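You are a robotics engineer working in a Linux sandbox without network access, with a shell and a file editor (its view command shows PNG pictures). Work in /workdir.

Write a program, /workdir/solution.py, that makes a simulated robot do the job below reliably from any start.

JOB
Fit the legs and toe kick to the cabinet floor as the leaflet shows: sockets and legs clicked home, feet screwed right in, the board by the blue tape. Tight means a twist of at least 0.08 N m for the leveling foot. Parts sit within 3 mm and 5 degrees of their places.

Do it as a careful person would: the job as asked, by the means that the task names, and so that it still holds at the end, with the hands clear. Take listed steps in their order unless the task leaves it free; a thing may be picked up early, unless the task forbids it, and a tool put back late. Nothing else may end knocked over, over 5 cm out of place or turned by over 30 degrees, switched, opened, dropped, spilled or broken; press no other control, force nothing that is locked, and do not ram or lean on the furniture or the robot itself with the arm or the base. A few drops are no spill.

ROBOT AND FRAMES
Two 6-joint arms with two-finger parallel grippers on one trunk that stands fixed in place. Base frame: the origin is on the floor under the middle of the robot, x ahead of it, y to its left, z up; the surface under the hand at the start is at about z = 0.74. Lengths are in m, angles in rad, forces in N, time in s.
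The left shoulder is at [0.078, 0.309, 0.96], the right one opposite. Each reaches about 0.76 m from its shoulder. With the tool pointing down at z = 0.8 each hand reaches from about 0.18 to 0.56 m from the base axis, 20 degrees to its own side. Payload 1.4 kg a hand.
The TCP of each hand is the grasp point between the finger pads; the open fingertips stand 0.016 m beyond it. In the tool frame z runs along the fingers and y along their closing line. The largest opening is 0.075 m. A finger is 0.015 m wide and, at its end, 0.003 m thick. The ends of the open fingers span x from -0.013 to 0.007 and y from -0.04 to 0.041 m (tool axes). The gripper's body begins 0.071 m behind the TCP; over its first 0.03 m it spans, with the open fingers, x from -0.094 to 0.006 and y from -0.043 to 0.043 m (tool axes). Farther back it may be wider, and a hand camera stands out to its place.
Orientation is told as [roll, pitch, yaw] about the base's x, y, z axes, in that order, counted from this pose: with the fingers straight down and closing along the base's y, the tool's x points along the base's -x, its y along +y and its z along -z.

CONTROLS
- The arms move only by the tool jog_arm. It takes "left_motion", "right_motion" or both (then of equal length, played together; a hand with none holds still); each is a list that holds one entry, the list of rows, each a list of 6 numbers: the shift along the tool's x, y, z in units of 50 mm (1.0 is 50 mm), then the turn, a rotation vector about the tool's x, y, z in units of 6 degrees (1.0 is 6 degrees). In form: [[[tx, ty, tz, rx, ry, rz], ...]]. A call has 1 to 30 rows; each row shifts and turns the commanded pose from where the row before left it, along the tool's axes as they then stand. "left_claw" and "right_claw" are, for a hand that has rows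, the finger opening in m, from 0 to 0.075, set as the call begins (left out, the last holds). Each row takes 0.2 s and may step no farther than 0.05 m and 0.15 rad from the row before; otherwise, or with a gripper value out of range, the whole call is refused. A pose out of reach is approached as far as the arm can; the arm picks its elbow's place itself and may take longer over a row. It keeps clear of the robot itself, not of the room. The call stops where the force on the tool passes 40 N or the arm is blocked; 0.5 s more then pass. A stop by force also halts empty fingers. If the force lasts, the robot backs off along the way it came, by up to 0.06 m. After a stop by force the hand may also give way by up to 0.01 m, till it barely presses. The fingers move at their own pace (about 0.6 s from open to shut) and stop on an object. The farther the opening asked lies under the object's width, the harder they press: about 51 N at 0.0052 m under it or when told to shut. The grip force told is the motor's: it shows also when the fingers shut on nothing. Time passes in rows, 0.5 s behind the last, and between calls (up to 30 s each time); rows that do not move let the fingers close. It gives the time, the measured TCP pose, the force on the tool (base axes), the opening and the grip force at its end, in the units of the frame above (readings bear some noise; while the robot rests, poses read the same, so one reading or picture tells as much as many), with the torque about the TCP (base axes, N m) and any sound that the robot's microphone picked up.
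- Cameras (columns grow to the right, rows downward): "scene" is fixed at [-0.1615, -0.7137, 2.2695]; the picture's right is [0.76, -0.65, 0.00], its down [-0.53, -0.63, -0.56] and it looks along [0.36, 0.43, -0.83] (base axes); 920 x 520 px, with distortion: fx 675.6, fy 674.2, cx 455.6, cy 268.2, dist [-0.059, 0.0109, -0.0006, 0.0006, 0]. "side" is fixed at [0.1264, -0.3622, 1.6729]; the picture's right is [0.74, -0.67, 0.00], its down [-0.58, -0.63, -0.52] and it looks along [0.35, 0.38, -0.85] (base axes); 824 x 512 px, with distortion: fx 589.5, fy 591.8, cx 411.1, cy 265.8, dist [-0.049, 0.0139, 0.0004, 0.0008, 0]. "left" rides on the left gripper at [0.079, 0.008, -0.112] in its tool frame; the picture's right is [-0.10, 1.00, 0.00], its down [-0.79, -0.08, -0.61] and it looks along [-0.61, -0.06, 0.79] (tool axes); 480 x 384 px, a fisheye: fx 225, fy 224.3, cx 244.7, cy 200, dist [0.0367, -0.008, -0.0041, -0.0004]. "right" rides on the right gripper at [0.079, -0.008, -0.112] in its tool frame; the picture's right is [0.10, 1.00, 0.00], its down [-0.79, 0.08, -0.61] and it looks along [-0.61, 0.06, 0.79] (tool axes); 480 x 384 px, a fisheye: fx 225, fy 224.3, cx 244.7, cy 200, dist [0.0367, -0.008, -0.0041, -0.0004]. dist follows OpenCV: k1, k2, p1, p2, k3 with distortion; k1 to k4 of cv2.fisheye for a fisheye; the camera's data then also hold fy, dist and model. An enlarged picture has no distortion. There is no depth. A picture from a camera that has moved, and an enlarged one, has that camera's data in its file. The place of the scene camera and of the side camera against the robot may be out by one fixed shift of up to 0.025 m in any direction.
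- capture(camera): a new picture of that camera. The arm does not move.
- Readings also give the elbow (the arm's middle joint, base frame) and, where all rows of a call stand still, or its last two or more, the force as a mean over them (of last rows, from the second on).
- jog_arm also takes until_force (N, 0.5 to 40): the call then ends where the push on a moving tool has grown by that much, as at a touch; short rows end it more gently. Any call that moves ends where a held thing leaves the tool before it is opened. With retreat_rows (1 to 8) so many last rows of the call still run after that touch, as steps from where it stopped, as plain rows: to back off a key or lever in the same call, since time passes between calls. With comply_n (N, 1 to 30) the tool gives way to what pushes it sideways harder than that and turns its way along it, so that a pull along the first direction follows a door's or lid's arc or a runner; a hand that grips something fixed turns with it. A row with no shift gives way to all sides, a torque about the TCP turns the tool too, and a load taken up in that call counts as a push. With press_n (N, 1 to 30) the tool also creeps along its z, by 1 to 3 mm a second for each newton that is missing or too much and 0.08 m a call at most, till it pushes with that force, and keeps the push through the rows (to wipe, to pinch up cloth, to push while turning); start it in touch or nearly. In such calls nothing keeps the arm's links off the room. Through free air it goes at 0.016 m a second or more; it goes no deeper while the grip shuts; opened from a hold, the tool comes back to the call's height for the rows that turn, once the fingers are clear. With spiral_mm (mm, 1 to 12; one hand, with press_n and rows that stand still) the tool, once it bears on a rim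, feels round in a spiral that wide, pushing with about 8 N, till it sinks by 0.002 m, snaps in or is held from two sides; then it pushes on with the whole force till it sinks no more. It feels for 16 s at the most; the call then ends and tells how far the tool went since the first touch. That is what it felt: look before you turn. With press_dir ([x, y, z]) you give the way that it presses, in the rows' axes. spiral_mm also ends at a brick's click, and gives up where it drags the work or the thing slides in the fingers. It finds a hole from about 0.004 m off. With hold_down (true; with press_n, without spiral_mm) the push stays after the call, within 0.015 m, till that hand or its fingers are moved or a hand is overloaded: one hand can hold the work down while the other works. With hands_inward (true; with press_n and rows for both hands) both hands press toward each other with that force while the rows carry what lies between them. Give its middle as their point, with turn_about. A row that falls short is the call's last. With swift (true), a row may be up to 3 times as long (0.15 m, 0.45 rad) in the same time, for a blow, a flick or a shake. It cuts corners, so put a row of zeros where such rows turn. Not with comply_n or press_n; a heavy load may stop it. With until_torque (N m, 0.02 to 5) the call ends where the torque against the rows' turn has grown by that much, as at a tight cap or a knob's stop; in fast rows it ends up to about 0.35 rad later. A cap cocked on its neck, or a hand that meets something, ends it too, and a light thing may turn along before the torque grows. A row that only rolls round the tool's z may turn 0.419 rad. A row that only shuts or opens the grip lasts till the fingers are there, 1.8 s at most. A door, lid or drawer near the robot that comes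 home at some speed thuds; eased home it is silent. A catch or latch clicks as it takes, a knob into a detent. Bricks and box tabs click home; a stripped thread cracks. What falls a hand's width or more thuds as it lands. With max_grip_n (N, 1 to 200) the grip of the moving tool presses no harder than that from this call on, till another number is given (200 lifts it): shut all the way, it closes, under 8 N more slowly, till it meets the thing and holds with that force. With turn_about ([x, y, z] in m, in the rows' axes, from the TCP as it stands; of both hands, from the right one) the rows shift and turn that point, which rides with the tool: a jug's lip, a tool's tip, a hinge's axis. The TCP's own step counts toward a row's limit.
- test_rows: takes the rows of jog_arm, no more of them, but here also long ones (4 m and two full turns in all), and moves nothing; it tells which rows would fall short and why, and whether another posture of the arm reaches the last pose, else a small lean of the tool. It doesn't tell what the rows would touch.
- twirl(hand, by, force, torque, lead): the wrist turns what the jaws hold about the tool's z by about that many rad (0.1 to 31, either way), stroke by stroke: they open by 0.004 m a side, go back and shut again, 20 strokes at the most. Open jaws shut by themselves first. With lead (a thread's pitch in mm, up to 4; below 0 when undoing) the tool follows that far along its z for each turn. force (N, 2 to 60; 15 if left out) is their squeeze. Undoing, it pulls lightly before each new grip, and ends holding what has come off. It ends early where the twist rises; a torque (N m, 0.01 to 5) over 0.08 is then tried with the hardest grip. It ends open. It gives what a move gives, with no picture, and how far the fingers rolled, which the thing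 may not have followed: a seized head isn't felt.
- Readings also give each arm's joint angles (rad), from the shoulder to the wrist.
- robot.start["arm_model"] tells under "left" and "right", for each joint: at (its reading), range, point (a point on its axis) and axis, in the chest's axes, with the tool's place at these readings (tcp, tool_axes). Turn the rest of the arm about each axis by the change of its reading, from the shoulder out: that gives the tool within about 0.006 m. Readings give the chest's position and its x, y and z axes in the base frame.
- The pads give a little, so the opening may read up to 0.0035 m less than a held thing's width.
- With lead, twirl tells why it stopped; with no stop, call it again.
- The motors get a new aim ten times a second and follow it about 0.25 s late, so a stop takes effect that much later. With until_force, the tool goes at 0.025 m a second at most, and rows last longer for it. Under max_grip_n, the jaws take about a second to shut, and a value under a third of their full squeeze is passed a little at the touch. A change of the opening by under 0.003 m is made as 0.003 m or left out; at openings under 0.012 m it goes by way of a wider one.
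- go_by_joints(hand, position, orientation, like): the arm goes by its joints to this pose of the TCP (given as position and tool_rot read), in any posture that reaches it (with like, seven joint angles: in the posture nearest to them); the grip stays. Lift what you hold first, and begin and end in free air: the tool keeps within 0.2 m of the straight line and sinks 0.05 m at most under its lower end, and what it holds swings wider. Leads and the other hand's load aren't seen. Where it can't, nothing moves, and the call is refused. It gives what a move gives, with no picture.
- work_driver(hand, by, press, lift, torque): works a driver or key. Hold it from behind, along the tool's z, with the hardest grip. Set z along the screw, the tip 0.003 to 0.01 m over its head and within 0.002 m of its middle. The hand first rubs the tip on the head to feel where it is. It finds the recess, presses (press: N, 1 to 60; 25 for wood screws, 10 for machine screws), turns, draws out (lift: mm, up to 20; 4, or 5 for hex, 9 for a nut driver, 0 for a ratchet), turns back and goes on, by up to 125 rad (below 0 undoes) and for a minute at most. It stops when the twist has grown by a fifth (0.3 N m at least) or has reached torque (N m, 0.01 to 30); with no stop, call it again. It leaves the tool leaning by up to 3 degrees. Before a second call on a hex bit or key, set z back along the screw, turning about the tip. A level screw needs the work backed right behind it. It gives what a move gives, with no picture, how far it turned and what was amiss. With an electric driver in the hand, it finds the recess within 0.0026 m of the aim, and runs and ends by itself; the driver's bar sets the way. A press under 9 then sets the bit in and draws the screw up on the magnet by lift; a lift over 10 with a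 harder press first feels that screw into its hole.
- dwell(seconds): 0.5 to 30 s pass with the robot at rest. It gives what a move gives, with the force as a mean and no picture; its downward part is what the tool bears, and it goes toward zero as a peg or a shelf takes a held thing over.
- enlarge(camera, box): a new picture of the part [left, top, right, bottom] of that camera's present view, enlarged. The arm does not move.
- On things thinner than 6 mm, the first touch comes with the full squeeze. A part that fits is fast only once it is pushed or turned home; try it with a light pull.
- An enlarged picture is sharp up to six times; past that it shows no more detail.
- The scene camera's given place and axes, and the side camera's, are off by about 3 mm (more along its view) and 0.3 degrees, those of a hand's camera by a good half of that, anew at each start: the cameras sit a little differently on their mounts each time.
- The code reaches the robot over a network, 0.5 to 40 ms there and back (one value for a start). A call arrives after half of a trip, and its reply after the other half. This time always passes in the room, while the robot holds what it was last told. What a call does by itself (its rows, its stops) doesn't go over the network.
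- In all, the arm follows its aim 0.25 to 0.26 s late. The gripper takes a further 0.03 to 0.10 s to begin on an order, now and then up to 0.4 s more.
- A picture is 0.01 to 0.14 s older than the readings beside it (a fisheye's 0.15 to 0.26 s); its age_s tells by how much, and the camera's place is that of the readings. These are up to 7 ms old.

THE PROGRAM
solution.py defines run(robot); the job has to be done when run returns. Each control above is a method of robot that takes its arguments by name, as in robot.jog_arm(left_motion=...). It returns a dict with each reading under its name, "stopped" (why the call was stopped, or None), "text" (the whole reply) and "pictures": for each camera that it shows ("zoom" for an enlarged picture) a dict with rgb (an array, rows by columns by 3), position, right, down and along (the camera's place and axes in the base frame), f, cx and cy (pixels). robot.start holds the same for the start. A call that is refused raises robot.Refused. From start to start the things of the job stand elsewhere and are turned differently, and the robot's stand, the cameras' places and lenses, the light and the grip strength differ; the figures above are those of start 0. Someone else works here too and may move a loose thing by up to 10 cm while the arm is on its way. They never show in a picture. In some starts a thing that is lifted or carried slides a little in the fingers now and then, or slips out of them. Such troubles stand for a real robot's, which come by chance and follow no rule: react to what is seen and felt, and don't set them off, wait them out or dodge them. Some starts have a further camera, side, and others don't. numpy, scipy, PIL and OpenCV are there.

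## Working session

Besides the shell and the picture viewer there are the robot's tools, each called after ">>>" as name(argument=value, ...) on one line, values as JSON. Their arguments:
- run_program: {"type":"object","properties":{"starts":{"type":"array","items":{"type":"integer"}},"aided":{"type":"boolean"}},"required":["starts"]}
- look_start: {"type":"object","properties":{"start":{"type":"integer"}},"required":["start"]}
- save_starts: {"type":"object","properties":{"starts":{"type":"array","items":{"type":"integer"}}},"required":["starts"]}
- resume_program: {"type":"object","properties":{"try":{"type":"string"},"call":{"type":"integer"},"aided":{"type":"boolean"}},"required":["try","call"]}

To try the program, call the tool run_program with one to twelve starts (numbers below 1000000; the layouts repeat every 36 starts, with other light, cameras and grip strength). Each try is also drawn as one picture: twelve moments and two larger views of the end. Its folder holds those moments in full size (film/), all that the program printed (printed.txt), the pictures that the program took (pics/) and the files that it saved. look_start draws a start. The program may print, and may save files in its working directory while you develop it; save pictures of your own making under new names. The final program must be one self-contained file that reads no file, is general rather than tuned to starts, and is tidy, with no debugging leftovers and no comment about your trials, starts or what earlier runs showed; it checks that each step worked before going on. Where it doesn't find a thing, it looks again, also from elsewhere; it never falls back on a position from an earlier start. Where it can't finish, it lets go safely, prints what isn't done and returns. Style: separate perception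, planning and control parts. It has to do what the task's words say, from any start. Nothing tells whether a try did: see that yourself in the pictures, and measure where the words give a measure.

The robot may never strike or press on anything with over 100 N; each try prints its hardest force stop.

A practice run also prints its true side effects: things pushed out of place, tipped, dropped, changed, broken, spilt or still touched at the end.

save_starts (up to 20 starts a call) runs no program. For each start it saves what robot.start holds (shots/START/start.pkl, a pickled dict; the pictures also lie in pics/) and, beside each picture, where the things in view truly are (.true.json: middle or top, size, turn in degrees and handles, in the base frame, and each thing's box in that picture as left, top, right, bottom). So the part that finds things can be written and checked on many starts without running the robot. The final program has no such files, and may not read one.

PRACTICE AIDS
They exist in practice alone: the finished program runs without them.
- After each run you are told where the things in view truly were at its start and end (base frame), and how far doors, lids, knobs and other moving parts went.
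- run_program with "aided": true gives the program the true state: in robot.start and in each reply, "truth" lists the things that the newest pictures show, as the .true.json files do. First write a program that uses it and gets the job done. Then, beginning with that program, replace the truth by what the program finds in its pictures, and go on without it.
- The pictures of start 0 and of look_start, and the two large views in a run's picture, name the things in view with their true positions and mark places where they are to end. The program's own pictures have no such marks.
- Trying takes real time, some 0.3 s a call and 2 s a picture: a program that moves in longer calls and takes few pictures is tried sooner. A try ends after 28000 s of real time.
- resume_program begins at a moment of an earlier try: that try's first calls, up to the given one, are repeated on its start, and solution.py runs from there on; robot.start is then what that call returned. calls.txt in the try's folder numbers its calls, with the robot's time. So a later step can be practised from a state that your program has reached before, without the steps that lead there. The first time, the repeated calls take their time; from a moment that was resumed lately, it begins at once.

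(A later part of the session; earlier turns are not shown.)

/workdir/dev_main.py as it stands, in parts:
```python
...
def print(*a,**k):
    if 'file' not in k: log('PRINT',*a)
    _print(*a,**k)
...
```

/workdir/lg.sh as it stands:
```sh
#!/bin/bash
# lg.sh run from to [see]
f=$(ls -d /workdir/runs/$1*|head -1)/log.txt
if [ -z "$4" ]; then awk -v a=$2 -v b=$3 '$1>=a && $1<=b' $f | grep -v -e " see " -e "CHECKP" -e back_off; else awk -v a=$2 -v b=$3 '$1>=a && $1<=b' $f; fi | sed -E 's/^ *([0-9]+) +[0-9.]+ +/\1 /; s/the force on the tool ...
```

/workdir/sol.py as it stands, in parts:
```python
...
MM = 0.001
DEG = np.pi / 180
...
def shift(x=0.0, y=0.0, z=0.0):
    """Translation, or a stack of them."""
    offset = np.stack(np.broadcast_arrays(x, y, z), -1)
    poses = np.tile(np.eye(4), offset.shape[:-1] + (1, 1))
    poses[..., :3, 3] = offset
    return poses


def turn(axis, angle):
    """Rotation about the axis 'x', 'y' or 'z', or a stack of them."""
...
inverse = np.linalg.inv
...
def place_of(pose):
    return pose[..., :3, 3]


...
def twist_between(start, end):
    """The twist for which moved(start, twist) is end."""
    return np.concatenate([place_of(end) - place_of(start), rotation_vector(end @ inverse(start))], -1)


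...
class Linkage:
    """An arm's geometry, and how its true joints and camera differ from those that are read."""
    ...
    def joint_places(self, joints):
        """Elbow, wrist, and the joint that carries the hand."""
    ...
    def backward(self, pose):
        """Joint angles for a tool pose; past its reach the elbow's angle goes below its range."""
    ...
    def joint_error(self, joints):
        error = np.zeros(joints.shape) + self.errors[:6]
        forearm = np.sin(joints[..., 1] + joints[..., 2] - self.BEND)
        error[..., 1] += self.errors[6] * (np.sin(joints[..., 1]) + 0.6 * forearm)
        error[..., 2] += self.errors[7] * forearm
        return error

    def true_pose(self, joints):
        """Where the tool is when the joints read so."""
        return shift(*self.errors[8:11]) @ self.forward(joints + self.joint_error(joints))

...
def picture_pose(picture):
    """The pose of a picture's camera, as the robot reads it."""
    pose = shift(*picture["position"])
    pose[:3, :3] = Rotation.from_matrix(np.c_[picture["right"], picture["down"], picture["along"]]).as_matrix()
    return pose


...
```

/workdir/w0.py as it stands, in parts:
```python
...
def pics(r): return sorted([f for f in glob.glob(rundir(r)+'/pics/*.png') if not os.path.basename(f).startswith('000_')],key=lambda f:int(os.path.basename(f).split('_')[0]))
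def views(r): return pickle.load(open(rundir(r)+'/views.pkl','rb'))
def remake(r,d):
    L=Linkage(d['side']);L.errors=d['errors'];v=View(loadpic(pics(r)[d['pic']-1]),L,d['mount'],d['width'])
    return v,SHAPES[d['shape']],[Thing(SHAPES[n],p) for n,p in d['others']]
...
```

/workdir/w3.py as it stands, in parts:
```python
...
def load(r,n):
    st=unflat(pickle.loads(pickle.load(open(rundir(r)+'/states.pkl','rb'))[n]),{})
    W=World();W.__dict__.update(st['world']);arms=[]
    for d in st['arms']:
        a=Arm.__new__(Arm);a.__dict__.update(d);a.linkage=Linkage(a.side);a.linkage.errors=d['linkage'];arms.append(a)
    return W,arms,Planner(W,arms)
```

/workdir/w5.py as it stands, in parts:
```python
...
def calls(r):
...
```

```bash
cd /workdir && cat > x11.py <<'E'
import pickle,numpy as np,sys,glob
from sol import *
np.set_printoptions(precision=3,suppress=True,linewidth=200)
C=pickle.load(open(glob.glob('/workdir/runs/%s*'%sys.argv[1])[0]+'/calls.pkl','rb'))
a,b=int(sys.argv[2]),int(sys.argv[3])
for n,side,aim,k,r,who in C:
    if a<=n<=b:
        L=Linkage(side);rows=np.array(k[side+'_motion'][0]);e=aim.copy()
        for row in rows:
            s=shift(*row[:3]*.05);s[:3,:3]=Rotation.from_rotvec(row[3:]*6*DEG).as_matrix();e=e@s
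        j=np.array(r[side+'_joint angles'])
        print(n,who,len(rows),'aim',e[:3,3],L.backward(e).round(2),'got',np.array(r[side+'_position']),np.delete(j,2).round(2),(r['stopped'] or '')[15:50])
E
python x11.py 031_start5 477 510; python x11.py 031_start5 543 547; sed -n '/^class Linkage/,$p' src/a_base.py
```

```text
479 steer 6 aim [0.377 0.274 0.865] [ 0.14 -0.19  2.78 -0.39  1.72  0.18] got [0.375 0.273 0.863] [ 0.14 -0.19  2.78 -0.38  1.72  0.18] 
482 bear 8 aim [0.377 0.274 0.85 ] [ 0.14 -0.11  2.81 -0.5   1.72  0.18] got [0.381 0.273 0.854] [ 0.14 -0.11  2.81 -0.52  1.73  0.18] 
483 bear 28 aim [0.363 0.275 0.843] [ 0.14 -0.14  2.81 -0.39  1.72  0.18] got [0.376 0.273 0.855] [ 0.14 -0.14  2.81 -0.47  1.73  0.18] 
484 bear 3 aim [0.363 0.275 0.844] [ 0.14 -0.15  2.8  -0.38  1.72  0.18] got [0.376 0.273 0.855] [ 0.14 -0.14  2.8  -0.46  1.72  0.18] 
485 bear 8 aim [0.377 0.274 0.849] [ 0.14 -0.1   2.81 -0.51  1.72  0.18] got [0.381 0.273 0.853] [ 0.14 -0.1   2.81 -0.53  1.73  0.18] 
486 bear 9 aim [0.377 0.274 0.867] [ 0.14 -0.2   2.78 -0.38  1.72  0.18] got [0.376 0.274 0.865] [ 0.14 -0.19  2.79 -0.4   1.73  0.18] 
489 steer 14 aim [0.374 0.272 0.864] [ 0.18 -0.12  2.96 -0.83  1.79  0.15] got [0.373 0.271 0.861] [ 0.19 -0.1   2.97 -0.84  1.79  0.16] 
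492 steer 6 aim [0.374 0.274 0.863] [ 0.18 -0.11  2.97 -0.84  1.78  0.15] got [0.373 0.274 0.86 ] [ 0.18 -0.1   2.97 -0.85  1.79  0.16] 
495 bear 6 aim [0.374 0.274 0.851] [ 0.18 -0.01  2.99 -0.96  1.78  0.15] got [0.373 0.273 0.848] [ 0.18  0.    2.99 -0.97  1.79  0.16] 
496 bear 9 aim [0.374 0.274 0.833] [ 0.18  0.16  3.   -1.15  1.78  0.15] got [0.374 0.273 0.834] [ 0.18  0.16  3.   -1.16  1.79  0.16] 8 (left hand): the force on the too
497 bear 7 aim [0.36  0.275 0.821] [ 0.18  0.12  3.   -1.03  1.78  0.15] got [0.371 0.273 0.835] [ 0.17  0.11  3.   -1.08  1.78  0.16] 
498 bear 7 aim [0.345 0.277 0.806] [ 0.18  0.12  3.01 -0.94  1.77  0.15] got [0.368 0.272 0.832] [ 0.18  0.11  3.   -1.06  1.78  0.16] 
499 bear 6 aim [0.329 0.278 0.79 ] [ 0.18  0.14  3.01 -0.89  1.77  0.15] got [0.367 0.273 0.829] [ 0.18  0.11  3.   -1.06  1.77  0.16] 
500 bear 6 aim [0.312 0.28  0.775] [ 0.18  0.16  3.02 -0.83  1.76  0.15] got [0.366 0.273 0.828] [ 0.18  0.12  3.   -1.07  1.78  0.16] 
501 bear 5 aim [0.294 0.282 0.763] [ 0.18  0.17  3.03 -0.76  1.76  0.15] got [0.366 0.273 0.828] [ 0.18  0.12  3.   -1.07  1.78  0.16] 
502 bear 5 aim [0.275 0.285 0.753] [ 0.18  0.17  3.03 -0.68  1.75  0.15] got [0.366 0.273 0.828] [ 0.18  0.12  3.   -1.07  1.78  0.16] 
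503 bear 3 aim [0.267 0.286 0.75 ] [ 0.18  0.16  3.03 -0.64  1.75  0.15] got [0.366 0.273 0.828] [ 0.18  0.12  3.   -1.07  1.78  0.16] 
504 bear 3 aim [0.267 0.286 0.75 ] [ 0.18  0.16  3.03 -0.64  1.75  0.15] got [0.366 0.273 0.828] [ 0.18  0.12  3.   -1.07  1.78  0.16] 
505 glide 17 aim [0.371 0.272 0.836] [ 0.18  0.09  3.   -1.06  1.77  0.15] got [0.401 0.27  0.892] [ 0.17  0.04  2.98 -1.23  1.78  0.14] 
506 glide 9 aim [0.402 0.27  0.895] [ 0.17  0.03  2.98 -1.22  1.77  0.13] got [0.417 0.27  0.956] [ 0.16 -0.01  2.98 -1.42  1.78  0.12] 
507 bear 25 aim [0.395 0.274 0.891] [ 0.16 -0.01  3.   -1.16  1.77  0.11] got [0.411 0.274 0.952] [ 0.17 -0.05  3.   -1.38  1.79  0.1 ] 
508 bear 3 aim [0.395 0.274 0.89 ] [ 0.16 -0.01  3.   -1.17  1.77  0.11] got [0.412 0.273 0.951] [ 0.17 -0.04  3.   -1.39  1.79  0.1 ] 
509 bear 13 aim [0.41  0.271 0.928] [ 0.16  0.    2.99 -1.33  1.77  0.11] got [0.418 0.272 0.99 ] [ 0.16 -0.05  2.98 -1.52  1.78  0.1 ] 
510 bear 6 aim [0.4   0.273 0.94 ] [ 0.16 -0.31  2.92 -0.83  1.77  0.11] got [0.405 0.274 1.001] [ 0.17 -0.38  2.95 -1.05  1.78  0.1 ] 
543 travel 28 aim [0.348 0.166 1.032] [0.41 0.04 1.58 1.18 1.55 0.11] got [0.419 0.277 0.824] [ 0.17  0.54  2.89 -1.56  1.82  0.1 ] 
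545 travel 24 aim [0.382 0.275 0.873] [0.03 0.22 2.   0.75 1.67 0.83] got [0.419 0.277 0.824] [ 0.17  0.54  2.89 -1.56  1.82  0.1 ] 
546 glide 30 aim [0.417 0.277 0.827] [ 0.17  0.41  2.87 -1.35  1.85  0.16] got [0.419 0.277 0.824] [ 0.17  0.54  2.89 -1.56  1.82  0.1 ] 
547 glide 2 aim [0.419 0.277 0.825] [ 0.17  0.52  2.88 -1.54  1.82  0.1 ] got [0.419 0.277 0.824] [ 0.17  0.54  2.89 -1.56  1.82  0.1 ] 
class Linkage:
    """An arm's geometry, and how its true joints and camera differ from those that are read."""

    SHOULDER_Z, SHOULDER_OUT, UPPER, LOWER, BEND, WRIST = 0.96, 0.02, 0.264, 0.25224, 0.24017, 0.0741
    TOOL = np.array([0.0439, 0.0, 0.1663])
    LOW = np.array([-2.583, -1.536, BEND + 0.12, -1.536, 0.035, -2.059])
    HIGH = np.array([3.019, 2.059, 3.054, 1.536, 3.107, 2.059])
    # Radians by which each joint gives under a newton metre: in its motor, and in its link, where no reading shows it.
    MOTOR_GIVE = 1 / np.array([400, 350, 350, 13, 13, 13])
    LINK_GIVE = np.array([1, 1, 1, 0, 0, 0]) / 1000
    # Expected size of the errors: joint zeros, sag of two joints, the base's place, the camera's mount.
    ERROR_SIZE = np.r_[np.array([1, 1, 1, 3.5, 3.5, 3.5, 0.6, 0.6]) * DEG, [3 * MM] * 3, [1.7 * MM] * 3, [0.17 * DEG] * 3]

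    def __init__(self, side):
        self.sense = {"left": -1, "right": 1}[side]
        self.base = np.array([0.06, -0.3 * self.sense, self.SHOULDER_Z])
        self.errors = np.zeros(len(self.ERROR_SIZE))

    def joint_places(self, joints):
        """Elbow, wrist, and the joint that carries the hand."""
        yaw, upper, elbow, wrist = np.moveaxis(joints, -1, 0)[:4]
        slope = np.stack([upper, upper + elbow - self.BEND, upper + elbow + wrist], -1)
        lengths = np.array([self.UPPER, self.LOWER, self.WRIST])
        out, up = self.SHOULDER_OUT + np.cumsum(lengths * np.sin(slope), -1), np.cumsum(lengths * np.cos(slope), -1)
        yaw = self.sense * yaw[..., None]
        return self.base + np.stack([out * np.cos(yaw), out * np.sin(yaw), up], -1)

    def forward(self, joints):
        yaw, upper, elbow, wrist, swing, roll = np.moveaxis(joints, -1, 0)
        pose = (turn("z", self.sense * yaw) @ turn("y", upper + elbow + wrist - np.pi)
                @ turn("x", self.sense * (np.pi / 2 - swing)) @ turn("z", -self.sense * roll) @ FINGERS_DOWN)
        pose[..., :3, 3] = self.joint_places(joints)[..., 2, :] + pose[..., :3, :3] @ self.TOOL
        return pose

    def backward(self, pose):
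        """Joint angles for a tool pose; past its reach the elbow's angle goes below its range."""
        centre = place_of(pose) - pose[..., :3, :3] @ self.TOOL - self.base
        yaw = np.arctan2(centre[..., 1], centre[..., 0])
        local = turn("z", -yaw) @ pose @ FINGERS_DOWN
        slope = np.arctan2(local[..., 0, 2], local[..., 2, 2]) + np.pi
        out = np.hypot(centre[..., 0], centre[..., 1]) - self.SHOULDER_OUT - self.WRIST * np.sin(slope)
        up = centre[..., 2] - self.WRIST * np.cos(slope)
        cosine = (out ** 2 + up ** 2 - self.UPPER ** 2 - self.LOWER ** 2) / (2 * self.UPPER * self.LOWER)
        bend = np.arccos(np.clip(cosine, -1, 1)) - np.maximum(cosine - 1, 0)
        upper = np.arctan2(out, up) - np.arctan2(self.LOWER * np.sin(bend), self.UPPER + self.LOWER * np.cos(bend))
        swing = np.pi / 2 + self.sense * np.arcsin(np.clip(local[..., 1, 2], -1, 1))
        roll = -self.sense * np.arctan2(local[..., 1, 0], local[..., 1, 1])
        return np.stack([self.sense * yaw, upper, bend + self.BEND, slope - upper - bend - self.BEND, swing, roll], -1)

    def jacobian(self, joints):
        """Columns of the tool's twist for a unit turn of each joint."""
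        return twist_between(self.forward(joints), self.forward(joints + 1e-5 * np.eye(6))).T / 1e-5

    def within_reach(self, pose):
        """The pose, or else the nearest one that the joints' ranges allow."""
        joints = self.backward(pose)
        if self.slack(joints) > 0:
            return pose
        fit = least_squares(lambda angles: twist_between(self.forward(angles), pose) * [1, 1, 1, 0.2, 0.2, 0.2],
                            np.clip(joints, self.LOW + 0.01, self.HIGH - 0.01), bounds=(self.LOW, self.HIGH), max_nfev=20)
        return self.forward(fit.x)

    def torques(self, joints, push, point):
        """The joints' torques with which the hand pushes so at a point of its tool frame."""
        poses = self.true_pose(joints[..., None, :] + 1e-5 * np.eye(7, 6))
        places = place_of(poses) + np.einsum("...jab,...b->...ja", poses[..., :3, :3], point)
        return (places[..., :6, :] - places[..., 6:, :]) @ push / 1e-5

    def joint_error(self, joints):
        error = np.zeros(joints.shape) + self.errors[:6]
        forearm = np.sin(joints[..., 1] + joints[..., 2] - self.BEND)
        error[..., 1] += self.errors[6] * (np.sin(joints[..., 1]) + 0.6 * forearm)
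        error[..., 2] += self.errors[7] * forearm
        return error

    def true_pose(self, joints):
        """Where the tool is when the joints read so."""
        return shift(*self.errors[8:11]) @ self.forward(joints + self.joint_error(joints))

    def read_joints(self, pose):
        """What the joints read when the tool is truly there."""
        joints = self.backward(shift(*-self.errors[8:11]) @ pose)
        return joints - self.joint_error(joints)

    def camera_pose(self, joints, mount):
        return self.true_pose(joints) @ moved(mount, self.errors[11:])

    def slack(self, joints):
        """How far the nearest joint is from the end of its range."""
        return np.minimum(joints - self.LOW, self.HIGH - joints).min(-1)
```

```bash
cd /workdir && ./lg.sh 031_start21 150 300 | grep -v "gauge\|seat" | head -64; python x11.py 031_start21 246 258
```

```text
198 board@[669.1 52.8 780.6]/0 True
198 socket@[563.1 365.1 759.7]/32 True
198 socket@[481.3 327.8 761.3]/0 True
198 socket@[397.7 384.1 760.5]/0 True
198 leg@[479.5 391.1 779.5]/0 True
198 socket@[651.6 321.4 761.2]/0 True
198 leg@[653.2 424.9 755.1]/90 True
198 leg@[420.0 459.0 754.5]/90 False
198 leg@[515.6 457.5 754.6]/90 True
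198 foot@[576.6 -251.4 756.8]/0 True
198 foot@[386.8 -289.7 759.8]/0 True
198 foot@[461.3 -212.3 758.4]/0 True
198 foot@[377.4 -209.4 759.0]/0 True
198 clip@[549.5 -399.7 754.4]/0 True
198 panel [490.9 62.3 758.0] -96.5
198 pull_panel left
206 !force 
210 check_panel
213 check_panel > [464.3 64.2 758.3]-97.1
213 take left socket@[397.7 384.1 760.5]/0 c0.8 lean10 al10 final
219 close_in > [0.1 1.3 0.2][-0.1 0.2 0.2]
220 grip > w 40.3
222 insert left left tape-side 0.5000
239 !force 
245 !force 
255 go > 10.5/0N d -10.3 off[5.7 -0.6 -0.1][-0.3 -1.9 0.0] F[-2. 0. 28.] T[ 0.1 -0.12 -0.02]
256 go > -10.3/5N wig d -4.9 off[-2.7 1.3 0.0][0.6 0.4 0.1] F[-2. 0. 0.] T[0.05 0.03 0.02]
257 go > -4.9/5N d -1.2 off[-2.2 2.1 0.0][0.7 0.5 0.2] F[3. -0. 0.] T[ 0.04 0. -0.02]
258 go > 11.5/0N d -8.8 off[9.9 0.2 -0.1][0.1 -2.6 0.4] F[-1. 0. 28.] T[-0.01 -0.06 0.02]
259 go > -6.5/0N d -8.9 off[4.3 0.7 -0.0][0.4 -1.1 0.2] F[-1. 0. 0.] T[ 0. -0.01 0.04]
265 !force 
266 PRINT Setback: the panel is not where it was.
271 check_panel
273 check_panel > [469.8 63.2 757.4]-96.0
273 put_aside left
273 set_down left
275 ! 12 (left hand): the arm was blocked; the commanded pose is n | None 
275 PRINT Setback: the left arm did not get through (stopped in row 12 (left hand): the arm was blocked; the commanded pose is now the measured one).
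276 ! 2 (left hand): the arm was blocked; the commanded pose is no | None 
277 ! 2 (left hand): the arm was blocked; the commanded pose is no | None 
279 check_panel
281 check_panel > [465.9 65.9 759.5]-97.0
281 put_aside left
281 set_down left
288 !force 
288 let_go left 0.0620
293 take left socket@[388.6 123.2 779.2]/1 c1.9 lean10 al10 final
297 close_in > [-0.7 -0.1 -0.7][-0.1 -0.5 -0.3]
298 grip > w 40.9
300 insert left left tape-side 1.2000
248 steer 6 aim [0.564 0.224 0.817] [0.15 1.28 0.43 1.31 1.56 0.  ] got [0.567 0.224 0.817] [0.14 1.3  0.4  1.31 1.56 0.  ] 
251 steer 6 aim [0.56  0.225 0.811] [0.15 1.33 0.36 1.36 1.57 0.  ] got [0.56  0.225 0.808] [0.15 1.35 0.34 1.37 1.56 0.  ] 
254 steer 6 aim [0.56  0.225 0.81 ] [0.15 1.33 0.37 1.35 1.57 0.  ] got [0.56  0.224 0.807] [0.15 1.34 0.36 1.36 1.56 0.  ] 
255 bear 6 aim [0.56  0.225 0.799] [0.15 1.3  0.45 1.29 1.57 0.  ] got [0.564 0.224 0.816] [0.15 1.27 0.45 1.3  1.56 0.  ] 
256 bear 27 aim [0.555 0.225 0.814] [0.15 1.32 0.36 1.38 1.57 0.  ] got [0.557 0.225 0.81 ] [0.15 1.35 0.32 1.4  1.57 0.  ] 
257 bear 4 aim [0.556 0.225 0.809] [0.15 1.33 0.36 1.37 1.57 0.  ] got [0.557 0.226 0.807] [0.15 1.35 0.33 1.38 1.57 0.  ] 
258 bear 6 aim [0.56  0.225 0.798] [0.15 1.3  0.46 1.28 1.57 0.  ] got [0.568 0.225 0.814] [0.15 1.29 0.42 1.3  1.57 0.  ] 
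```

```bash
cd /workdir && ./lg.sh 031_start21 220 267 1 | grep -v "seat" | cut -c1-135 | awk 'NR<=22 || NR>40' | head -50; python x11.py 031_start21 223 246;  python x11.py 031_start21 259 277
```

```text
220 grip > w 40.3
222 see #154 socket m0.93 d0.90 v0.59 [-0.1 0.8 0.5][-0.3 0.0 0.0]
222 insert left left tape-side 0.5000
225 see #156 panel m0.81 d0.81 v0.51 [2.3 -0.2 -0.4][-0.1 0.4 -0.0]
226 see #157 socket m0.95 d0.76 v0.75 [-0.6 -0.5 -0.3][0.3 1.6 0.0]
226 see #157 socket m0.95 d0.79 v0.74 [-0.7 -0.3 -0.2][-0.8 3.0 1.0]
226 gauge > [-3.7 -0.4 35.0][0.0 -0.7 0.0] rl0.0 T:s(1 -8 42 t2 y103)
228 see #158 panel m0.80 d0.80 v0.49 [5.5 -0.4 1.9][-0.1 -0.2 0.1]
229 gauge > [-3.4 -0.8 15.3][0.1 0.0 -0.0] rl0.0 T:s(2 -5 24 t2 y103)
231 see #160 panel m0.80 d0.80 v0.49 [4.1 -0.2 1.0][-0.0 0.2 0.2]
232 see #161 socket m0.95 d0.80 v0.74 [-0.5 -0.6 -0.2][0.1 0.9 0.1]
232 see #161 socket m0.96 d0.81 v0.74 [-0.6 -0.5 -0.1][-0.6 3.0 1.0]
232 gauge > [-4.6 0.0 16.3][0.3 0.1 -0.0] rl0.0 T:s(1 -6 25 t2 y102)
234 see #162 panel m0.81 d0.81 v0.50 [-4.0 1.2 -6.0][0.4 1.8 -0.1]
235 gauge > [4.7 -1.6 26.4][-0.1 -1.8 -0.0] rl0.0 T:s(0 -9 27 t1 y102)
237 see #164 panel m0.81 d0.81 v0.50 [5.1 -1.5 -1.9][0.2 1.0 0.0]
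238 see #165 socket m0.95 d0.83 v0.75 [3.7 -1.2 2.9][0.2 1.1 0.0]
238 gauge > [-3.2 0.6 20.7][0.0 0.3 0.0] rl0.0 T:s(-1 -15 22 t1 y102)
239 !force 
240 see #166 panel m0.80 d0.80 v0.49 [13.7 -2.9 14.6][-0.7 -2.6 0.3]
241 see #167 socket m0.95 d0.77 v0.74 [-6.9 1.2 -6.1][0.3 1.5 0.0]
241 gauge > [-17.0 3.3 10.2][0.7 3.0 -0.0] rl0.0 T:s(-0 -12 22 t2 y102)
263 see #178 panel m0.82 d0.82 v0.50 [20.8 -4.4 5.7][-0.3 -1.4 0.0]
264 see #179 socket m0.98 d0.82 v0.74 [1.1 0.0 1.3][-0.1 -0.1 -0.0]
264 gauge > [-24.2 5.0 12.3][0.3 1.9 -0.0] rl0.0 T:
265 !force 
266 see #180 panel m0.50 d0.50 v0.50 [8.1 -1.2 17.7][-1.6 -1.4 0.7]
266 see #180 panel m0.47 d0.47 v0.50 [8.5 -1.1 17.5][-1.8 -1.2 0.7]
266 PRINT Setback: the panel is not where it was.
266 back_off left
223 travel 17 aim [0.538 0.226 0.818] [ 0.15  1.14  0.71  1.23  1.56 -0.  ] got [0.536 0.226 0.821] [0.15 1.12 0.74 1.22 1.57 0.01] 
227 steer 8 aim [0.542 0.227 0.802] [ 0.15  1.18  0.7   1.2   1.56 -0.  ] got [0.542 0.225 0.803] [0.15 1.18 0.68 1.22 1.57 0.  ] 
230 steer 7 aim [0.545 0.228 0.805] [ 0.15  1.21  0.63  1.24  1.56 -0.01] got [0.545 0.227 0.805] [0.15 1.22 0.6  1.26 1.57 0.  ] 
233 steer 7 aim [0.55  0.228 0.806] [ 0.14  1.26  0.52  1.3   1.56 -0.01] got [0.55  0.226 0.807] [0.15 1.28 0.47 1.32 1.57 0.  ] 
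236 steer 6 aim [0.547 0.229 0.798] [ 0.14  1.33  0.41  1.37  1.56 -0.01] got [0.546 0.228 0.796] [0.14 1.34 0.4  1.37 1.56 0.  ] 
239 steer 6 aim [0.549 0.229 0.794] [ 0.14  1.36  0.36  1.38  1.56 -0.01] got [0.552 0.227 0.808] [0.14 1.37 0.3  1.42 1.56 0.  ] 5 (left hand): the force on the too
242 steer 9 aim [0.563 0.225 0.814] [0.14 1.32 0.36 1.35 1.56 0.  ] got [0.561 0.225 0.808] [0.14 1.35 0.33 1.37 1.56 0.  ] 
245 steer 5 aim [0.56  0.226 0.806] [0.15 1.33 0.37 1.34 1.56 0.  ] got [0.564 0.224 0.816] [0.14 1.29 0.42 1.31 1.56 0.  ] 3 (left hand): the force on the too
259 bear 8 aim [0.559 0.225 0.816] [0.15 1.32 0.36 1.37 1.57 0.  ] got [0.563 0.225 0.815] [0.15 1.35 0.3  1.38 1.57 0.  ] 
262 steer 6 aim [0.556 0.224 0.808] [0.15 1.33 0.37 1.37 1.56 0.01] got [0.557 0.224 0.807] [0.15 1.35 0.33 1.38 1.57 0.  ] 
265 steer 7 aim [0.564 0.222 0.809] [0.15 1.32 0.38 1.33 1.56 0.01] got [0.571 0.222 0.826] [0.15 1.33 0.29 1.37 1.56 0.  ] 5 (left hand): the force on the too
267 glide 1 aim [0.571 0.222 0.829] [0.15 1.29 0.36 1.33 1.57 0.01] got [0.574 0.221 0.827] [0.15 1.34 0.27 1.37 1.57 0.  ] 
268 glide 1 aim [0.573 0.221 0.83 ] [0.15 1.29 0.36 1.32 1.57 0.01] got [0.564 0.222 0.818] [0.15 1.35 0.29 1.39 1.57 0.  ] 
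269 glide 3 aim [0.573 0.221 0.83 ] [0.15 1.29 0.36 1.32 1.57 0.01] got [0.568 0.222 0.822] [0.15 1.35 0.28 1.38 1.57 0.  ] 
270 glide 1 aim [ 0.193 -0.504  1.016] [-0.99 -0.16  1.81  1.24  1.58  0.02] got [ 0.194 -0.503  1.016] [-0.98 -0.16  1.81  1.25  1.58  0.02] 
271 glide 1 aim [ 0.194 -0.502  1.015] [-0.99 -0.16  1.82  1.24  1.58  0.03] got [ 0.195 -0.5    1.016] [-0.98 -0.16  1.82  1.24  1.58  0.03] 
272 travel 25 aim [0.43  0.016 0.985] [0.71 0.86 0.57 1.4  1.59 0.04] got [0.433 0.015 0.985] [0.71 0.89 0.51 1.43 1.59 0.04] 
274 travel 26 aim [ 0.192 -0.506  1.018] [-1.   -0.15  1.8   1.25  1.57 -0.  ] got [ 0.191 -0.502  1.02 ] [-0.99 -0.16  1.8   1.26  1.58  0.01] 
275 travel 12 aim [0.372 0.143 0.819] [ 0.46  0.51  1.83  0.69  1.57 -0.  ] got [0.375 0.141 0.818] [ 0.46  0.5   1.85  0.65  1.56 -0.  ] 12 (left hand): the arm was blocked
276 glide 2 aim [0.38  0.14  0.826] [ 0.46  0.48  1.85  0.65  1.57 -0.  ] got [0.378 0.141 0.823] [ 0.46  0.48  1.85  0.65  1.57 -0.  ] 2 (left hand): the arm was blocked;
277 glide 2 aim [0.383 0.141 0.831] [ 0.46  0.46  1.85  0.64  1.58 -0.  ] got [0.377 0.143 0.828] [ 0.46  0.46  1.86  0.65  1.57 -0.  ] 2 (left hand): the arm was blocked;
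```

```bash
cd /workdir && cat > x12.py <<'E'
from w0 import *
import sys,json
r=sys.argv[1];a,b=int(sys.argv[2]),int(sys.argv[3]);P=shift(*np.array(eval(sys.argv[4]))*MM)@turn('z',float(sys.argv[5])*DEG)
V=views(r);ps=pics(r)
np.set_printoptions(precision=3,suppress=True,linewidth=200)
for d in V:
    if a<=d['n']<=b and d['shape']=='cabinet floor':
        v,_,_=remake(r,d);L=v.linkage
        bel=L.true_pose(v.joints);true=P@inverse(d['pose'])@bel
        t=twist_between(bel,true);q=L.backward(shift(*-L.errors[8:11])@true)
        print(d['n'],d['side'][0],v.joints.round(2),(t[:3]/MM).round(1),(t[3:]/DEG).round(1),'wristpos',((L.joint_places(q)[1]-L.joint_places(v.joints+L.joint_error(v.joints))[1])/MM).round(1))
print(L.errors[:8]/DEG,L.errors[8:11]/MM)
E
python x12.py 031_start21 212 400 "[464.3,64.2,758.3]" -97.1; sed -n '/^class View/,/def sample/p' src/b_see.py | head -50
```

```text
213 l [0.49 0.2  1.43 1.32 1.56 0.13] [ 0.5 -0.   0.2] [ 0.   0.1 -0. ] wristpos [ 0.9 -0.2  0.3]
225 l [0.15 1.12 0.74 1.21 1.57 0.01] [-2.9  0.2  1.5] [ 0.1 -0.4  0. ] wristpos [-4.7  0.2  1.5]
228 l [0.15 1.18 0.68 1.21 1.57 0.01] [-7.9  0.5 -0.5] [ 0.1 -0.2 -0. ] wristpos [-8.8  0.1 -0.5]
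231 l [0.15 1.22 0.61 1.25 1.57 0.  ] [-11.7   0.2  -1.6] [ 0.1 -0.2 -0.2] wristpos [-12.5  -0.   -1.6]
234 l [0.15 1.28 0.48 1.32 1.57 0.  ] [-10.2  -0.7   6.7] [-0.3 -1.9 -0.1] wristpos [-18.1   0.6   6.6]
237 l [0.15 1.33 0.43 1.36 1.56 0.  ] [-16.    0.9   9.3] [-0.4 -2.8 -0.1] wristpos [-28.1   2.8   9.5]
240 l [0.14 1.34 0.35 1.4  1.56 0.  ] [-26.5   2.8  -7.4] [ 0.3 -0.3 -0.4] wristpos [-27.6   1.9  -7.4]
243 l [0.15 1.34 0.36 1.35 1.56 0.  ] [-30.1   3.8   2.1] [-0.3 -1.8 -0.1] wristpos [-37.6   5.2   1.8]
246 l [0.15 1.28 0.44 1.31 1.56 0.  ] [-51.4   8.  -17.2] [ 0.4  1.  -0.1] wristpos [-47.    6.6 -17. ]
249 l [0.15 1.28 0.43 1.3  1.56 0.  ] [-37.7   5.6  -9.5] [ 0.  -0.1 -0.2] wristpos [-38.1   5.7  -9.6]
252 l [0.15 1.33 0.37 1.35 1.56 0.  ] [-39.8   6.7  -5.6] [-0.1 -0.5 -0.1] wristpos [-42.1   7.1  -5.7]
260 l [0.15 1.32 0.35 1.36 1.57 0.01] [-23.7   4.   -0.4] [-0.1 -1.5 -0.1] wristpos [-29.9   4.8  -0.7]
263 l [0.15 1.33 0.37 1.36 1.57 0.01] [-42.7   8.   -7.7] [ 0.2 -0.1 -0.1] wristpos [-42.8   7.5  -7.7]
266 l [0.15 1.3  0.35 1.34 1.57 0.01] [-47.6   6.5 -23.4] [ 1.7  1.5 -0.8] wristpos [-40.8   1.1 -22.9]
266 l [0.15 1.3  0.35 1.34 1.57 0.01] [-48.2   6.3 -22.6] [ 1.9  1.3 -0.8] wristpos [-42.3   0.5 -22.2]
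273 r [0.7  0.89 0.5  1.43 1.59 0.04] [-15.1   5.8   0.9] [-1.1 -2.1 -1.1] wristpos [-21.8   7.8   0.4]
281 r [0.75 0.58 0.87 1.38 1.58 0.04] [-2.9 -0.3 -1.2] [-0.3 -0.3 -0.1] wristpos [-3.6  0.4 -1.2]
284 l [ 0.46  0.49  1.85  0.67  1.57 -0.  ] [-1.1  0.6  0.6] [ 0.2 -0.  -0.2] wristpos [-1.1  0.2  0.6]
303 l [ 0.16  1.14  0.73  1.2   1.53 -0.18] [-6.3 -0.8 -0.4] [ 0.1 -0.1 -0.2] wristpos [-6.7 -1.  -0.4]
306 l [ 0.15  1.19  0.69  1.2   1.54 -0.18] [-8.4 -0.9 -0.7] [ 0.  -0.2 -0.2] wristpos [-9.2 -0.8 -0.7]
309 l [ 0.15  1.21  0.64  1.22  1.54 -0.18] [-10.4  -0.8  -0.8] [ 0.  -0.2 -0.3] wristpos [-11.2  -0.8  -0.8]
312 l [ 0.15  1.26  0.55  1.27  1.54 -0.17] [-16.9   0.9  -2.4] [ 0.1 -0.  -0.2] wristpos [-17.1   0.8  -2.4]
315 l [ 0.15  1.35  0.37  1.37  1.54 -0.17] [-12.6   1.9  -4.1] [ 0.6 -0.5  0.6] wristpos [-14.4   0.4  -4.1]
315 l [ 0.15  1.35  0.37  1.37  1.54 -0.17] [22.7 -3.4 16.6] [-2.9 -1.2 -1. ] wristpos [-0.9  8.4 13.4]
322 r [0.75 0.66 0.73 1.45 1.58 0.05] [-3.7 -1.  -2.4] [-0.  -0.4 -0. ] wristpos [-5.  -1.2 -2.5]
330 r [0.76 0.6  0.83 1.41 1.57 0.05] [-2.  -1.2 -1.5] [-0.1  0.   0.1] wristpos [-1.9 -0.9 -1.4]
333 l [ 0.46  0.54  1.8   0.71  1.56 -0.01] [-2.5  0.1  1. ] [ 0.2  0.1 -0.1] wristpos [-2.  -0.5  1. ]
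354 l [0.15 0.91 1.17 0.82 1.56 0.01] [-3.1 -0.1  0.6] [ 0.1 -0.2  0.1] wristpos [-3.9 -0.3  0.5]
357 l [0.15 0.94 1.18 0.79 1.56 0.01] [-3.4 -0.4  0.7] [ 0.1 -0.2  0. ] wristpos [-4.3 -0.5  0.6]
360 l [0.15 0.94 1.18 0.78 1.56 0.01] [-3.6 -1.   0.4] [ 0.1 -0.1 -0. ] wristpos [-4.1 -1.2  0.3]
383 l [0.67 1.1  0.87 0.65 1.54 0.01] [-8.9  5.8 -7.3] [ 0.8  0.7 -0. ] wristpos [-5.9  3.  -5.3]
386 l [0.67 1.1  0.94 0.53 1.55 0.01] [-5.6  3.9 -2.7] [0.4 0.3 0. ] wristpos [-4.5  2.6 -1.7]
389 l [0.67 1.09 0.98 0.5  1.55 0.01] [-5.   3.8 -2.8] [0.3 0.3 0. ] wristpos [-3.9  2.9 -2. ]
392 l [0.67 1.08 0.99 0.5  1.55 0.01] [-5.   3.9 -2.6] [0.2 0.3 0.1] wristpos [-4.   3.  -1.9]
[ 1.969 -0.258  0.01  -6.157  0.196 -1.554  0.158 -0.085] [-2.828  1.588  3.686]
class View:
    """A picture from a hand camera; mount is the camera's pose in the tool frame."""

    def __init__(self, picture, linkage, mount, opening):
        self.linkage, self.mount = linkage, mount
        self.joints = linkage.backward(picture_pose(picture) @ inverse(mount))
        self.rgb = np.asarray(picture["rgb"], np.float32)
        self.log = np.log(self.rgb + 10)
        self.focal = np.array([picture["f"], picture.get("fy") or picture["f"]])
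        self.centre = np.array([picture["cx"], picture["cy"]])
        self.fisheye = picture["dist"] if picture.get("model") == "fisheye" else None
        self.size = np.array(self.rgb.shape[1::-1])
        self.update_pose()
        self.open = self._open_pixels(opening)

    def update_pose(self):
        self.pose = self.linkage.camera_pose(self.joints, self.mount)
        self.eye = place_of(self.pose)

    def _bent(self, angle):
        return angle * np.polyval([*self.fisheye[::-1], 1.0], angle ** 2)

    def pixels_of(self, local):
        if self.fisheye is None:
            return self.centre + self.focal * local[..., :2] / np.maximum(local[..., 2:], 1e-3)
        off_axis = np.hypot(local[..., 0], local[..., 1]) + 1e-12
        angle = np.minimum(np.arctan2(off_axis, local[..., 2]), 1.5)
        return self.centre + self.focal * local[..., :2] * (self._bent(angle) / off_axis)[..., None]

    def project(self, points):
        return self.pixels_of((points - self.eye) @ self.pose[:3, :3])

    def on_plane(self, pixels, height):
        """Where the rays of these pixels meet a level plane."""
        flat = (np.asarray(pixels, float) - self.centre) / self.focal
        if self.fisheye is not None:
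            angles = np.linspace(0, 1.5, 150)
            flat = unit(flat) * np.tan(np.interp(np.linalg.norm(flat, axis=-1, keepdims=True), self._bent(angles), angles))
        rays = np.concatenate([flat, np.ones_like(flat[..., :1])], -1) @ self.pose[:3, :3].T
        return self.eye + rays * (height - self.eye[2]) / np.minimum(rays[..., 2:], -1e-3)

    def scale(self, point):
        """Pixels per metre at a point."""
        return self.focal[0] / np.linalg.norm(point - self.eye)

    def fill(self, mask, pixels, value):
        hull = cv2.convexHull(np.clip(pixels, -4000, 4000).round().astype(np.int32))
        cv2.fillConvexPoly(mask, hull, value)

    def _open_pixels(self, opening):
```

```bash
cd /workdir && cat > x13.py <<'E'
from w0 import *
import sys,json
np.set_printoptions(precision=1,suppress=True,linewidth=200)
def joints_of(f,d):
    j=json.load(open(f.replace('.png','.json'))) if os.path.exists(f.replace('.png','.json')) else None
    if not j: return None
    j=j.get('camera',j)
    return Linkage(d['side']).backward(picture_pose({k:np.array(j[k]) for k in('position','right','down','along')})@inverse(d['mount']))
for r in sys.argv[1:]:
    V=[d for d in views(r) if d['shape']=='cabinet floor'];ps=pics(r)
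    R=[]
    for d in V:
        q=joints_of(ps[d['pic']-1],d)
        if q is not None: R.append((d['n'],d['side'],q,place_of(d['pose']),d['errors']))
    print(r,len(R))
    for side in('left','right'):
        S=[x for x in R if x[1]==side and x[0]>R[0][0]+12];ref=[x for x in S if x[2][2]>1.15]
        if not ref: continue
        out=[]
        for lo,hi in((0,.5),(.5,.6),(.6,.7),(.7,.8),(.8,.9),(.9,1.0),(1.0,1.15)):
            e=[]
            for x in S:
                if lo<x[2][2]<=hi:
                    near=sorted(ref,key=lambda y:abs(y[0]-x[0]))[:9];u=np.array([np.cos(x[2][0]),np.sin(x[2][0])*(1 if side=='right' else -1),0])
                    e.append((x[3]-np.median([y[3] for y in near],0))@u/MM)
            out.append('%.1f:%s'%(hi,'%.0f(%d)'%(np.median(e),len(e)) if e else '-'))
        print('  ',side,' '.join(out),(S[-1][4][:8]/DEG))
E
cat u2.py | head -20; python x13.py 029_start0 029_start3 029_start4 029_start5 029_start23 029_start25 031_start0 031_start5 031_start21 031_start23 031_start25 031_start27
```

```text
from u1 import *
import json,glob
def loadpic(f):
    p=json.load(open(f[:-4]+'.json'));p['rgb']=cv2.imread(f)[:,:,::-1];return p
def unpack(p):
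    q=dict(p);q['rgb']=cv2.imdecode(p['rgb'],1);return q
if __name__=='__main__':
    D=pickle.load(open('runs/021_start0/survey.pkl','rb'))
    for d in D[::3]: print(d['side'],(d['errors']/Linkage.ERROR_SIZE).round(1))
    M={d['side']:d['mount'] for d in D};L={h:Linkage(h) for h in M};looks=[];P=tpanel(0)
    for f in sorted(glob.glob('runs/021_start0/pics/*.png'))[6:21]:
        h=f.split('_')[-1][:-4];v=View(loadpic(f),L[h],M[h],.075);s=locate(v,PANEL,P,camera_doubt(v,place_of(P),18,4));looks.append((v,s))
        tw=twist_between(P,s.pose);print(h,v.joints.round(2),'%.2f %.2f'%(s.match,s.in_view),(tw[:3]/MM).round(1),(tw[3:]/DEG).round(1))
    loc=[inverse(v.pose)@s.pose for v,s in looks];Q=calibrate(P,looks);print(twist_between(P,Q))
    for h in L: print((L[h].errors/Linkage.ERROR_SIZE).round(1))
    print([ (np.linalg.norm(twist_between(Q,v.pose@l)[:3])/MM).round(1).item() for (v,s),l in zip(looks,loc)])
029_start0 226
   left 0.5:- 0.6:- 0.7:- 0.8:2(19) 0.9:1(3) 1.0:1(36) 1.1:-0(19) [ 0.4 -0.2 -0.1 -1.   2.2  0.   0.  -0.1]
   right 0.5:- 0.6:- 0.7:0(1) 0.8:0(6) 0.9:2(36) 1.0:1(1) 1.1:1(13) [ 0.7  0.   0.2 -2.2  2.2 -4.9  0.1 -0. ]
029_start3 247
   left 0.5:- 0.6:- 0.7:1(2) 0.8:- 0.9:0(23) 1.0:-0(15) 1.1:-0(9) [-0.  -0.1  0.1  2.7 -0.1 -0.2 -0.   0. ]
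   right 0.5:- 0.6:- 0.7:- 0.8:3(16) 0.9:3(4) 1.0:2(3) 1.1:-1(34) [ 0.3 -0.   0.1  2.2  0.7  1.2 -0.   0. ]
029_start4 221
   left 0.5:- 0.6:- 0.7:- 0.8:3(4) 0.9:3(4) 1.0:2(19) 1.1:- [-0.5 -0.1 -0.1 -1.4 -0.1  0.5 -0.1 -0.1]
   right 0.5:- 0.6:- 0.7:- 0.8:6(19) 0.9:3(3) 1.0:3(1) 1.1:5(2) [ 0.8 -0.3  0.2 -3.5  1.6  0.2  0.3 -0. ]
029_start5 175
   left 0.5:- 0.6:5(18) 0.7:- 0.8:2(2) 0.9:2(6) 1.0:-1(22) 1.1:0(21) [-1.  -0.   0.2  2.5  1.2 -1.8 -0.  -0. ]
   right 0.5:- 0.6:- 0.7:4(25) 0.8:1(9) 0.9:1(19) 1.0:1(3) 1.1:-4(1) [ 1.9 -0.3  0.2 -1.9  1.8 -1.1  0.2 -0. ]
029_start23 46
   left 0.5:- 0.6:- 0.7:- 0.8:-10(5) 0.9:-12(4) 1.0:-11(1) 1.1:-7(6) [ 1.2 -0.8  0.5 -1.8  0.2 -1.1  0.2  0.1]
   right 0.5:- 0.6:- 0.7:- 0.8:-0(1) 0.9:-1(5) 1.0:- 1.1:- [-0.5  1.5 -1.6  4.5  3.  -0.1  0.4 -0.8]
029_start25 179
   left 0.5:- 0.6:- 0.7:- 0.8:- 0.9:- 1.0:0(2) 1.1:0(16) [-0.5 -0.4  0.2  5.   1.   2.1  0.   0.1]
   right 0.5:- 0.6:- 0.7:- 0.8:- 0.9:3(18) 1.0:7(10) 1.1:- [ 1.3  0.2 -0.   3.   2.3 -0.   0.  -0. ]
031_start0 33
   left 0.5:- 0.6:- 0.7:- 0.8:- 0.9:2(1) 1.0:2(4) 1.1:2(2) [ 0.4 -0.2 -0.1 -1.   2.2  0.1  0.  -0.1]
   right 0.5:- 0.6:- 0.7:- 0.8:- 0.9:- 1.0:- 1.1:-0(1) [ 0.7  0.   0.2 -2.2  2.1 -5.   0.1  0. ]
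031_start5 52
   left 0.5:- 0.6:- 0.7:- 0.8:- 0.9:3(5) 1.0:3(3) 1.1:3(6) [-1.  -0.1  0.2  2.5  1.2 -1.8 -0.  -0. ]
031_start21 71
   left 0.5:22(16) 0.6:15(1) 0.7:7(6) 0.8:2(2) 0.9:9(1) 1.0:4(6) 1.1:4(8) [ 2.  -0.3  0.  -6.2  0.2 -1.6  0.2 -0.1]
   right 0.5:- 0.6:2(1) 0.7:- 0.8:0(1) 0.9:0(4) 1.0:- 1.1:- [-2.4  0.3  0.   0.4 -1.2  3.  -0.1  0. ]
031_start23 51
   left 0.5:- 0.6:- 0.7:-1(2) 0.8:-1(1) 0.9:0(2) 1.0:0(3) 1.1:-1(3) [ 1.4 -0.8  0.5 -1.8  0.3 -0.9  0.2  0.1]
   right 0.5:- 0.6:- 0.7:1(1) 0.8:-0(3) 0.9:-1(2) 1.0:- 1.1:- [-0.4  1.3 -1.4  4.4  3.  -0.1  0.5 -0.8]
031_start25 198
   left 0.5:- 0.6:- 0.7:- 0.8:- 0.9:- 1.0:- 1.1:1(13) [-0.6 -0.7  0.4  5.   0.9  2.2  0.2  0.2]
   right 0.5:- 0.6:- 0.7:- 0.8:- 0.9:4(1) 1.0:5(25) 1.1:- [ 1.3  0.2 -0.   3.   2.2 -0.1  0.1 -0. ]
031_start27 188
   left 0.5:- 0.6:- 0.7:- 0.8:- 0.9:2(4) 1.0:0(16) 1.1:2(26) [-0.5 -0.2  0.   0.7 -1.1  0.4  0.1 -0. ]
   right 0.5:- 0.6:- 0.7:-3(3) 0.8:-3(15) 0.9:-4(13) 1.0:-3(43) 1.1:-2(20) [ 0.2 -0.6  0.5 -0.1  1.2  1.8  0.1  0.1]
```

```bash
cd /workdir && ./lg.sh 031_start25 1720 1760 1 | cut -c1-140 | head -30; grep -n "board@" runs/031_start25/log.txt | head -3 | cut -c1-120; ./lg.sh 031_start25 0 1720 | grep "take\|Setback\|rake\|screw" | cut -c1-100 | tail -32
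```

```text
1722 stroke > 1275 tw 0.19 add 0.17
1723 see #938 panel m0.82 d0.82 v0.34 [0.0 0.0 0.0][0.0 -0.0 -0.0]
1724 see #939 foot m0.78 d0.78 v0.98 [-0.6 0.5 -0.8][-0.3 -0.3 -0.0]
1724 foot_height > h 1.0 off[0.9 -1.1] T:s(-0 1 9 t0 y-164) f(1 -0 80 t0 y-76) l(-0 -0 45 t0 y-175)
1724 miss > @0 [0.0 3.5 -0.5][0.1 0.2 0.1]
1725 CHECKPOINT board
1725 take_board left board@[500.6 224.4 783.6]/0 c0.4 lean0 al0 final 18
1728 see #940 board m0.47 d0.43 v0.57 [-20.9 -0.5 0.0][0.0 -0.0 0.8]
1728 PRINT Setback: a board is not where it was.
1728 back_off left
1730 back_off right
1732 check_panel
1734 see #941 panel m0.99 d0.99 v0.72 [-1.7 -4.8 0.2][-0.3 0.1 -0.2]
1734 check_panel > [324.1 206.5 758.2]-88.4
1734 CHECKPOINT board
1734 find_board
1736 see #942 board m0.90 d0.90 v1.00 [-23.5 10.8 -0.4][0.0 0.0 -0.6]
1736 take_board left board@[500.6 222.9 783.6]/0 c0.6 lean0 al0 final 30
1738 see #943 board m0.48 d0.44 v0.57 [-21.1 -0.5 0.0][0.0 -0.0 0.4]
1738 PRINT Setback: a board is not where it was.
1738 back_off left
1740 back_off right
1742 check_panel
1745 see #944 panel m1.00 d1.00 v0.72 [-0.5 -0.2 -0.0][-0.2 0.1 0.1]
1745 check_panel > [323.7 206.3 758.0]-88.3
1745 CHECKPOINT board
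1745 find_board
1747 see #945 board m0.90 d0.90 v1.00 [-23.0 10.6 -0.3][0.0 -0.0 -0.6]
1747 take_board left board@[500.6 222.8 783.7]/0 c0.4 lean0 al0 final 42
1749 see #946 board m0.40 d0.40 v0.57 [-20.3 -0.5 0.0][0.0 -0.0 0.4]
4: 157  205.7 board@[500.6 224.4 783.6]/0 True
1115:1725 2255.8 take_board left board@[500.6 224.4 783.6]/0 c0.4 lean0 al0 final 18
1126:1736 2273.9 take_board left board@[500.6 222.9 783.6]/0 c0.6 lean0 al0 final 30
157 take left socket@[457.8 496.8 762.6]/1 c0.2 lean1 al0 final
195 take left socket@[372.2 495.7 762.9]/1 c0.2 lean1 al0 final
225 take left socket@[286.8 494.6 763.2]/1 c0.2 lean1 al0 final
259 take left socket@[201.5 493.6 762.8]/1 c0.2 lean1 al0 final
287 take right clip@[278.1 -188.3 756.0]/0 c2.0 lean10 al10 final
315 take right clip@[412.9 -237.3 755.9]/0 c7.4 lean0 al0 stage[327.2 47.6 758.0]
333 take left clip@[329.6 44.3 774.7]/1 c1.1 lean1 al0 final
372 take left leg@[286.4 600.7 778.9]/2 c0.0 lean2 al0 final
402 take left leg@[202.2 574.6 759.7]/90 c3.8 lean40 al50 final
407 PRINT Setback: a leg is not where it was.
525 take left leg@[233.0 554.3 759.0]/90 c5.9 lean35 al55 final
556 take left leg@[348.3 621.2 756.8]/90 c6.1 lean30 al60 final
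586 take left leg@[528.6 570.7 758.7]/90 c14.2 lean15 al105 stage[397.4 153.7 773.9]
605 take right leg@[359.2 158.7 776.0]/90 c5.0 lean31 al59 final
640 take left foot@[376.3 -46.3 759.0]/0 c0.1 lean0 al0 final
680 screw right tape-side
833 take left foot@[461.3 -44.8 758.7]/0 c0.7 lean20 al20 final
861 screw left tape-side
1012 take right foot@[188.5 -210.8 761.5]/2 c0.0 lean2 al0 final
1015 PRINT Setback: a foot is not where it was.
1132 take right foot@[524.3 -123.2 759.5]/0 c0.9 lean10 al10 final
1170 screw right plain
1383 PRINT Setback: no foot is at hand.
1500 PRINT Setback: no foot is at hand.
1578 take left foot@[188.6 -208.5 763.0]/2 c5.4 lean12 al10 final
1581 PRINT Setback: something is in the fingers' way to the foot.
1587 take left foot@[188.1 -204.6 767.7]/2 c6.2 lean12 al10 final
1623 screw left plain
```

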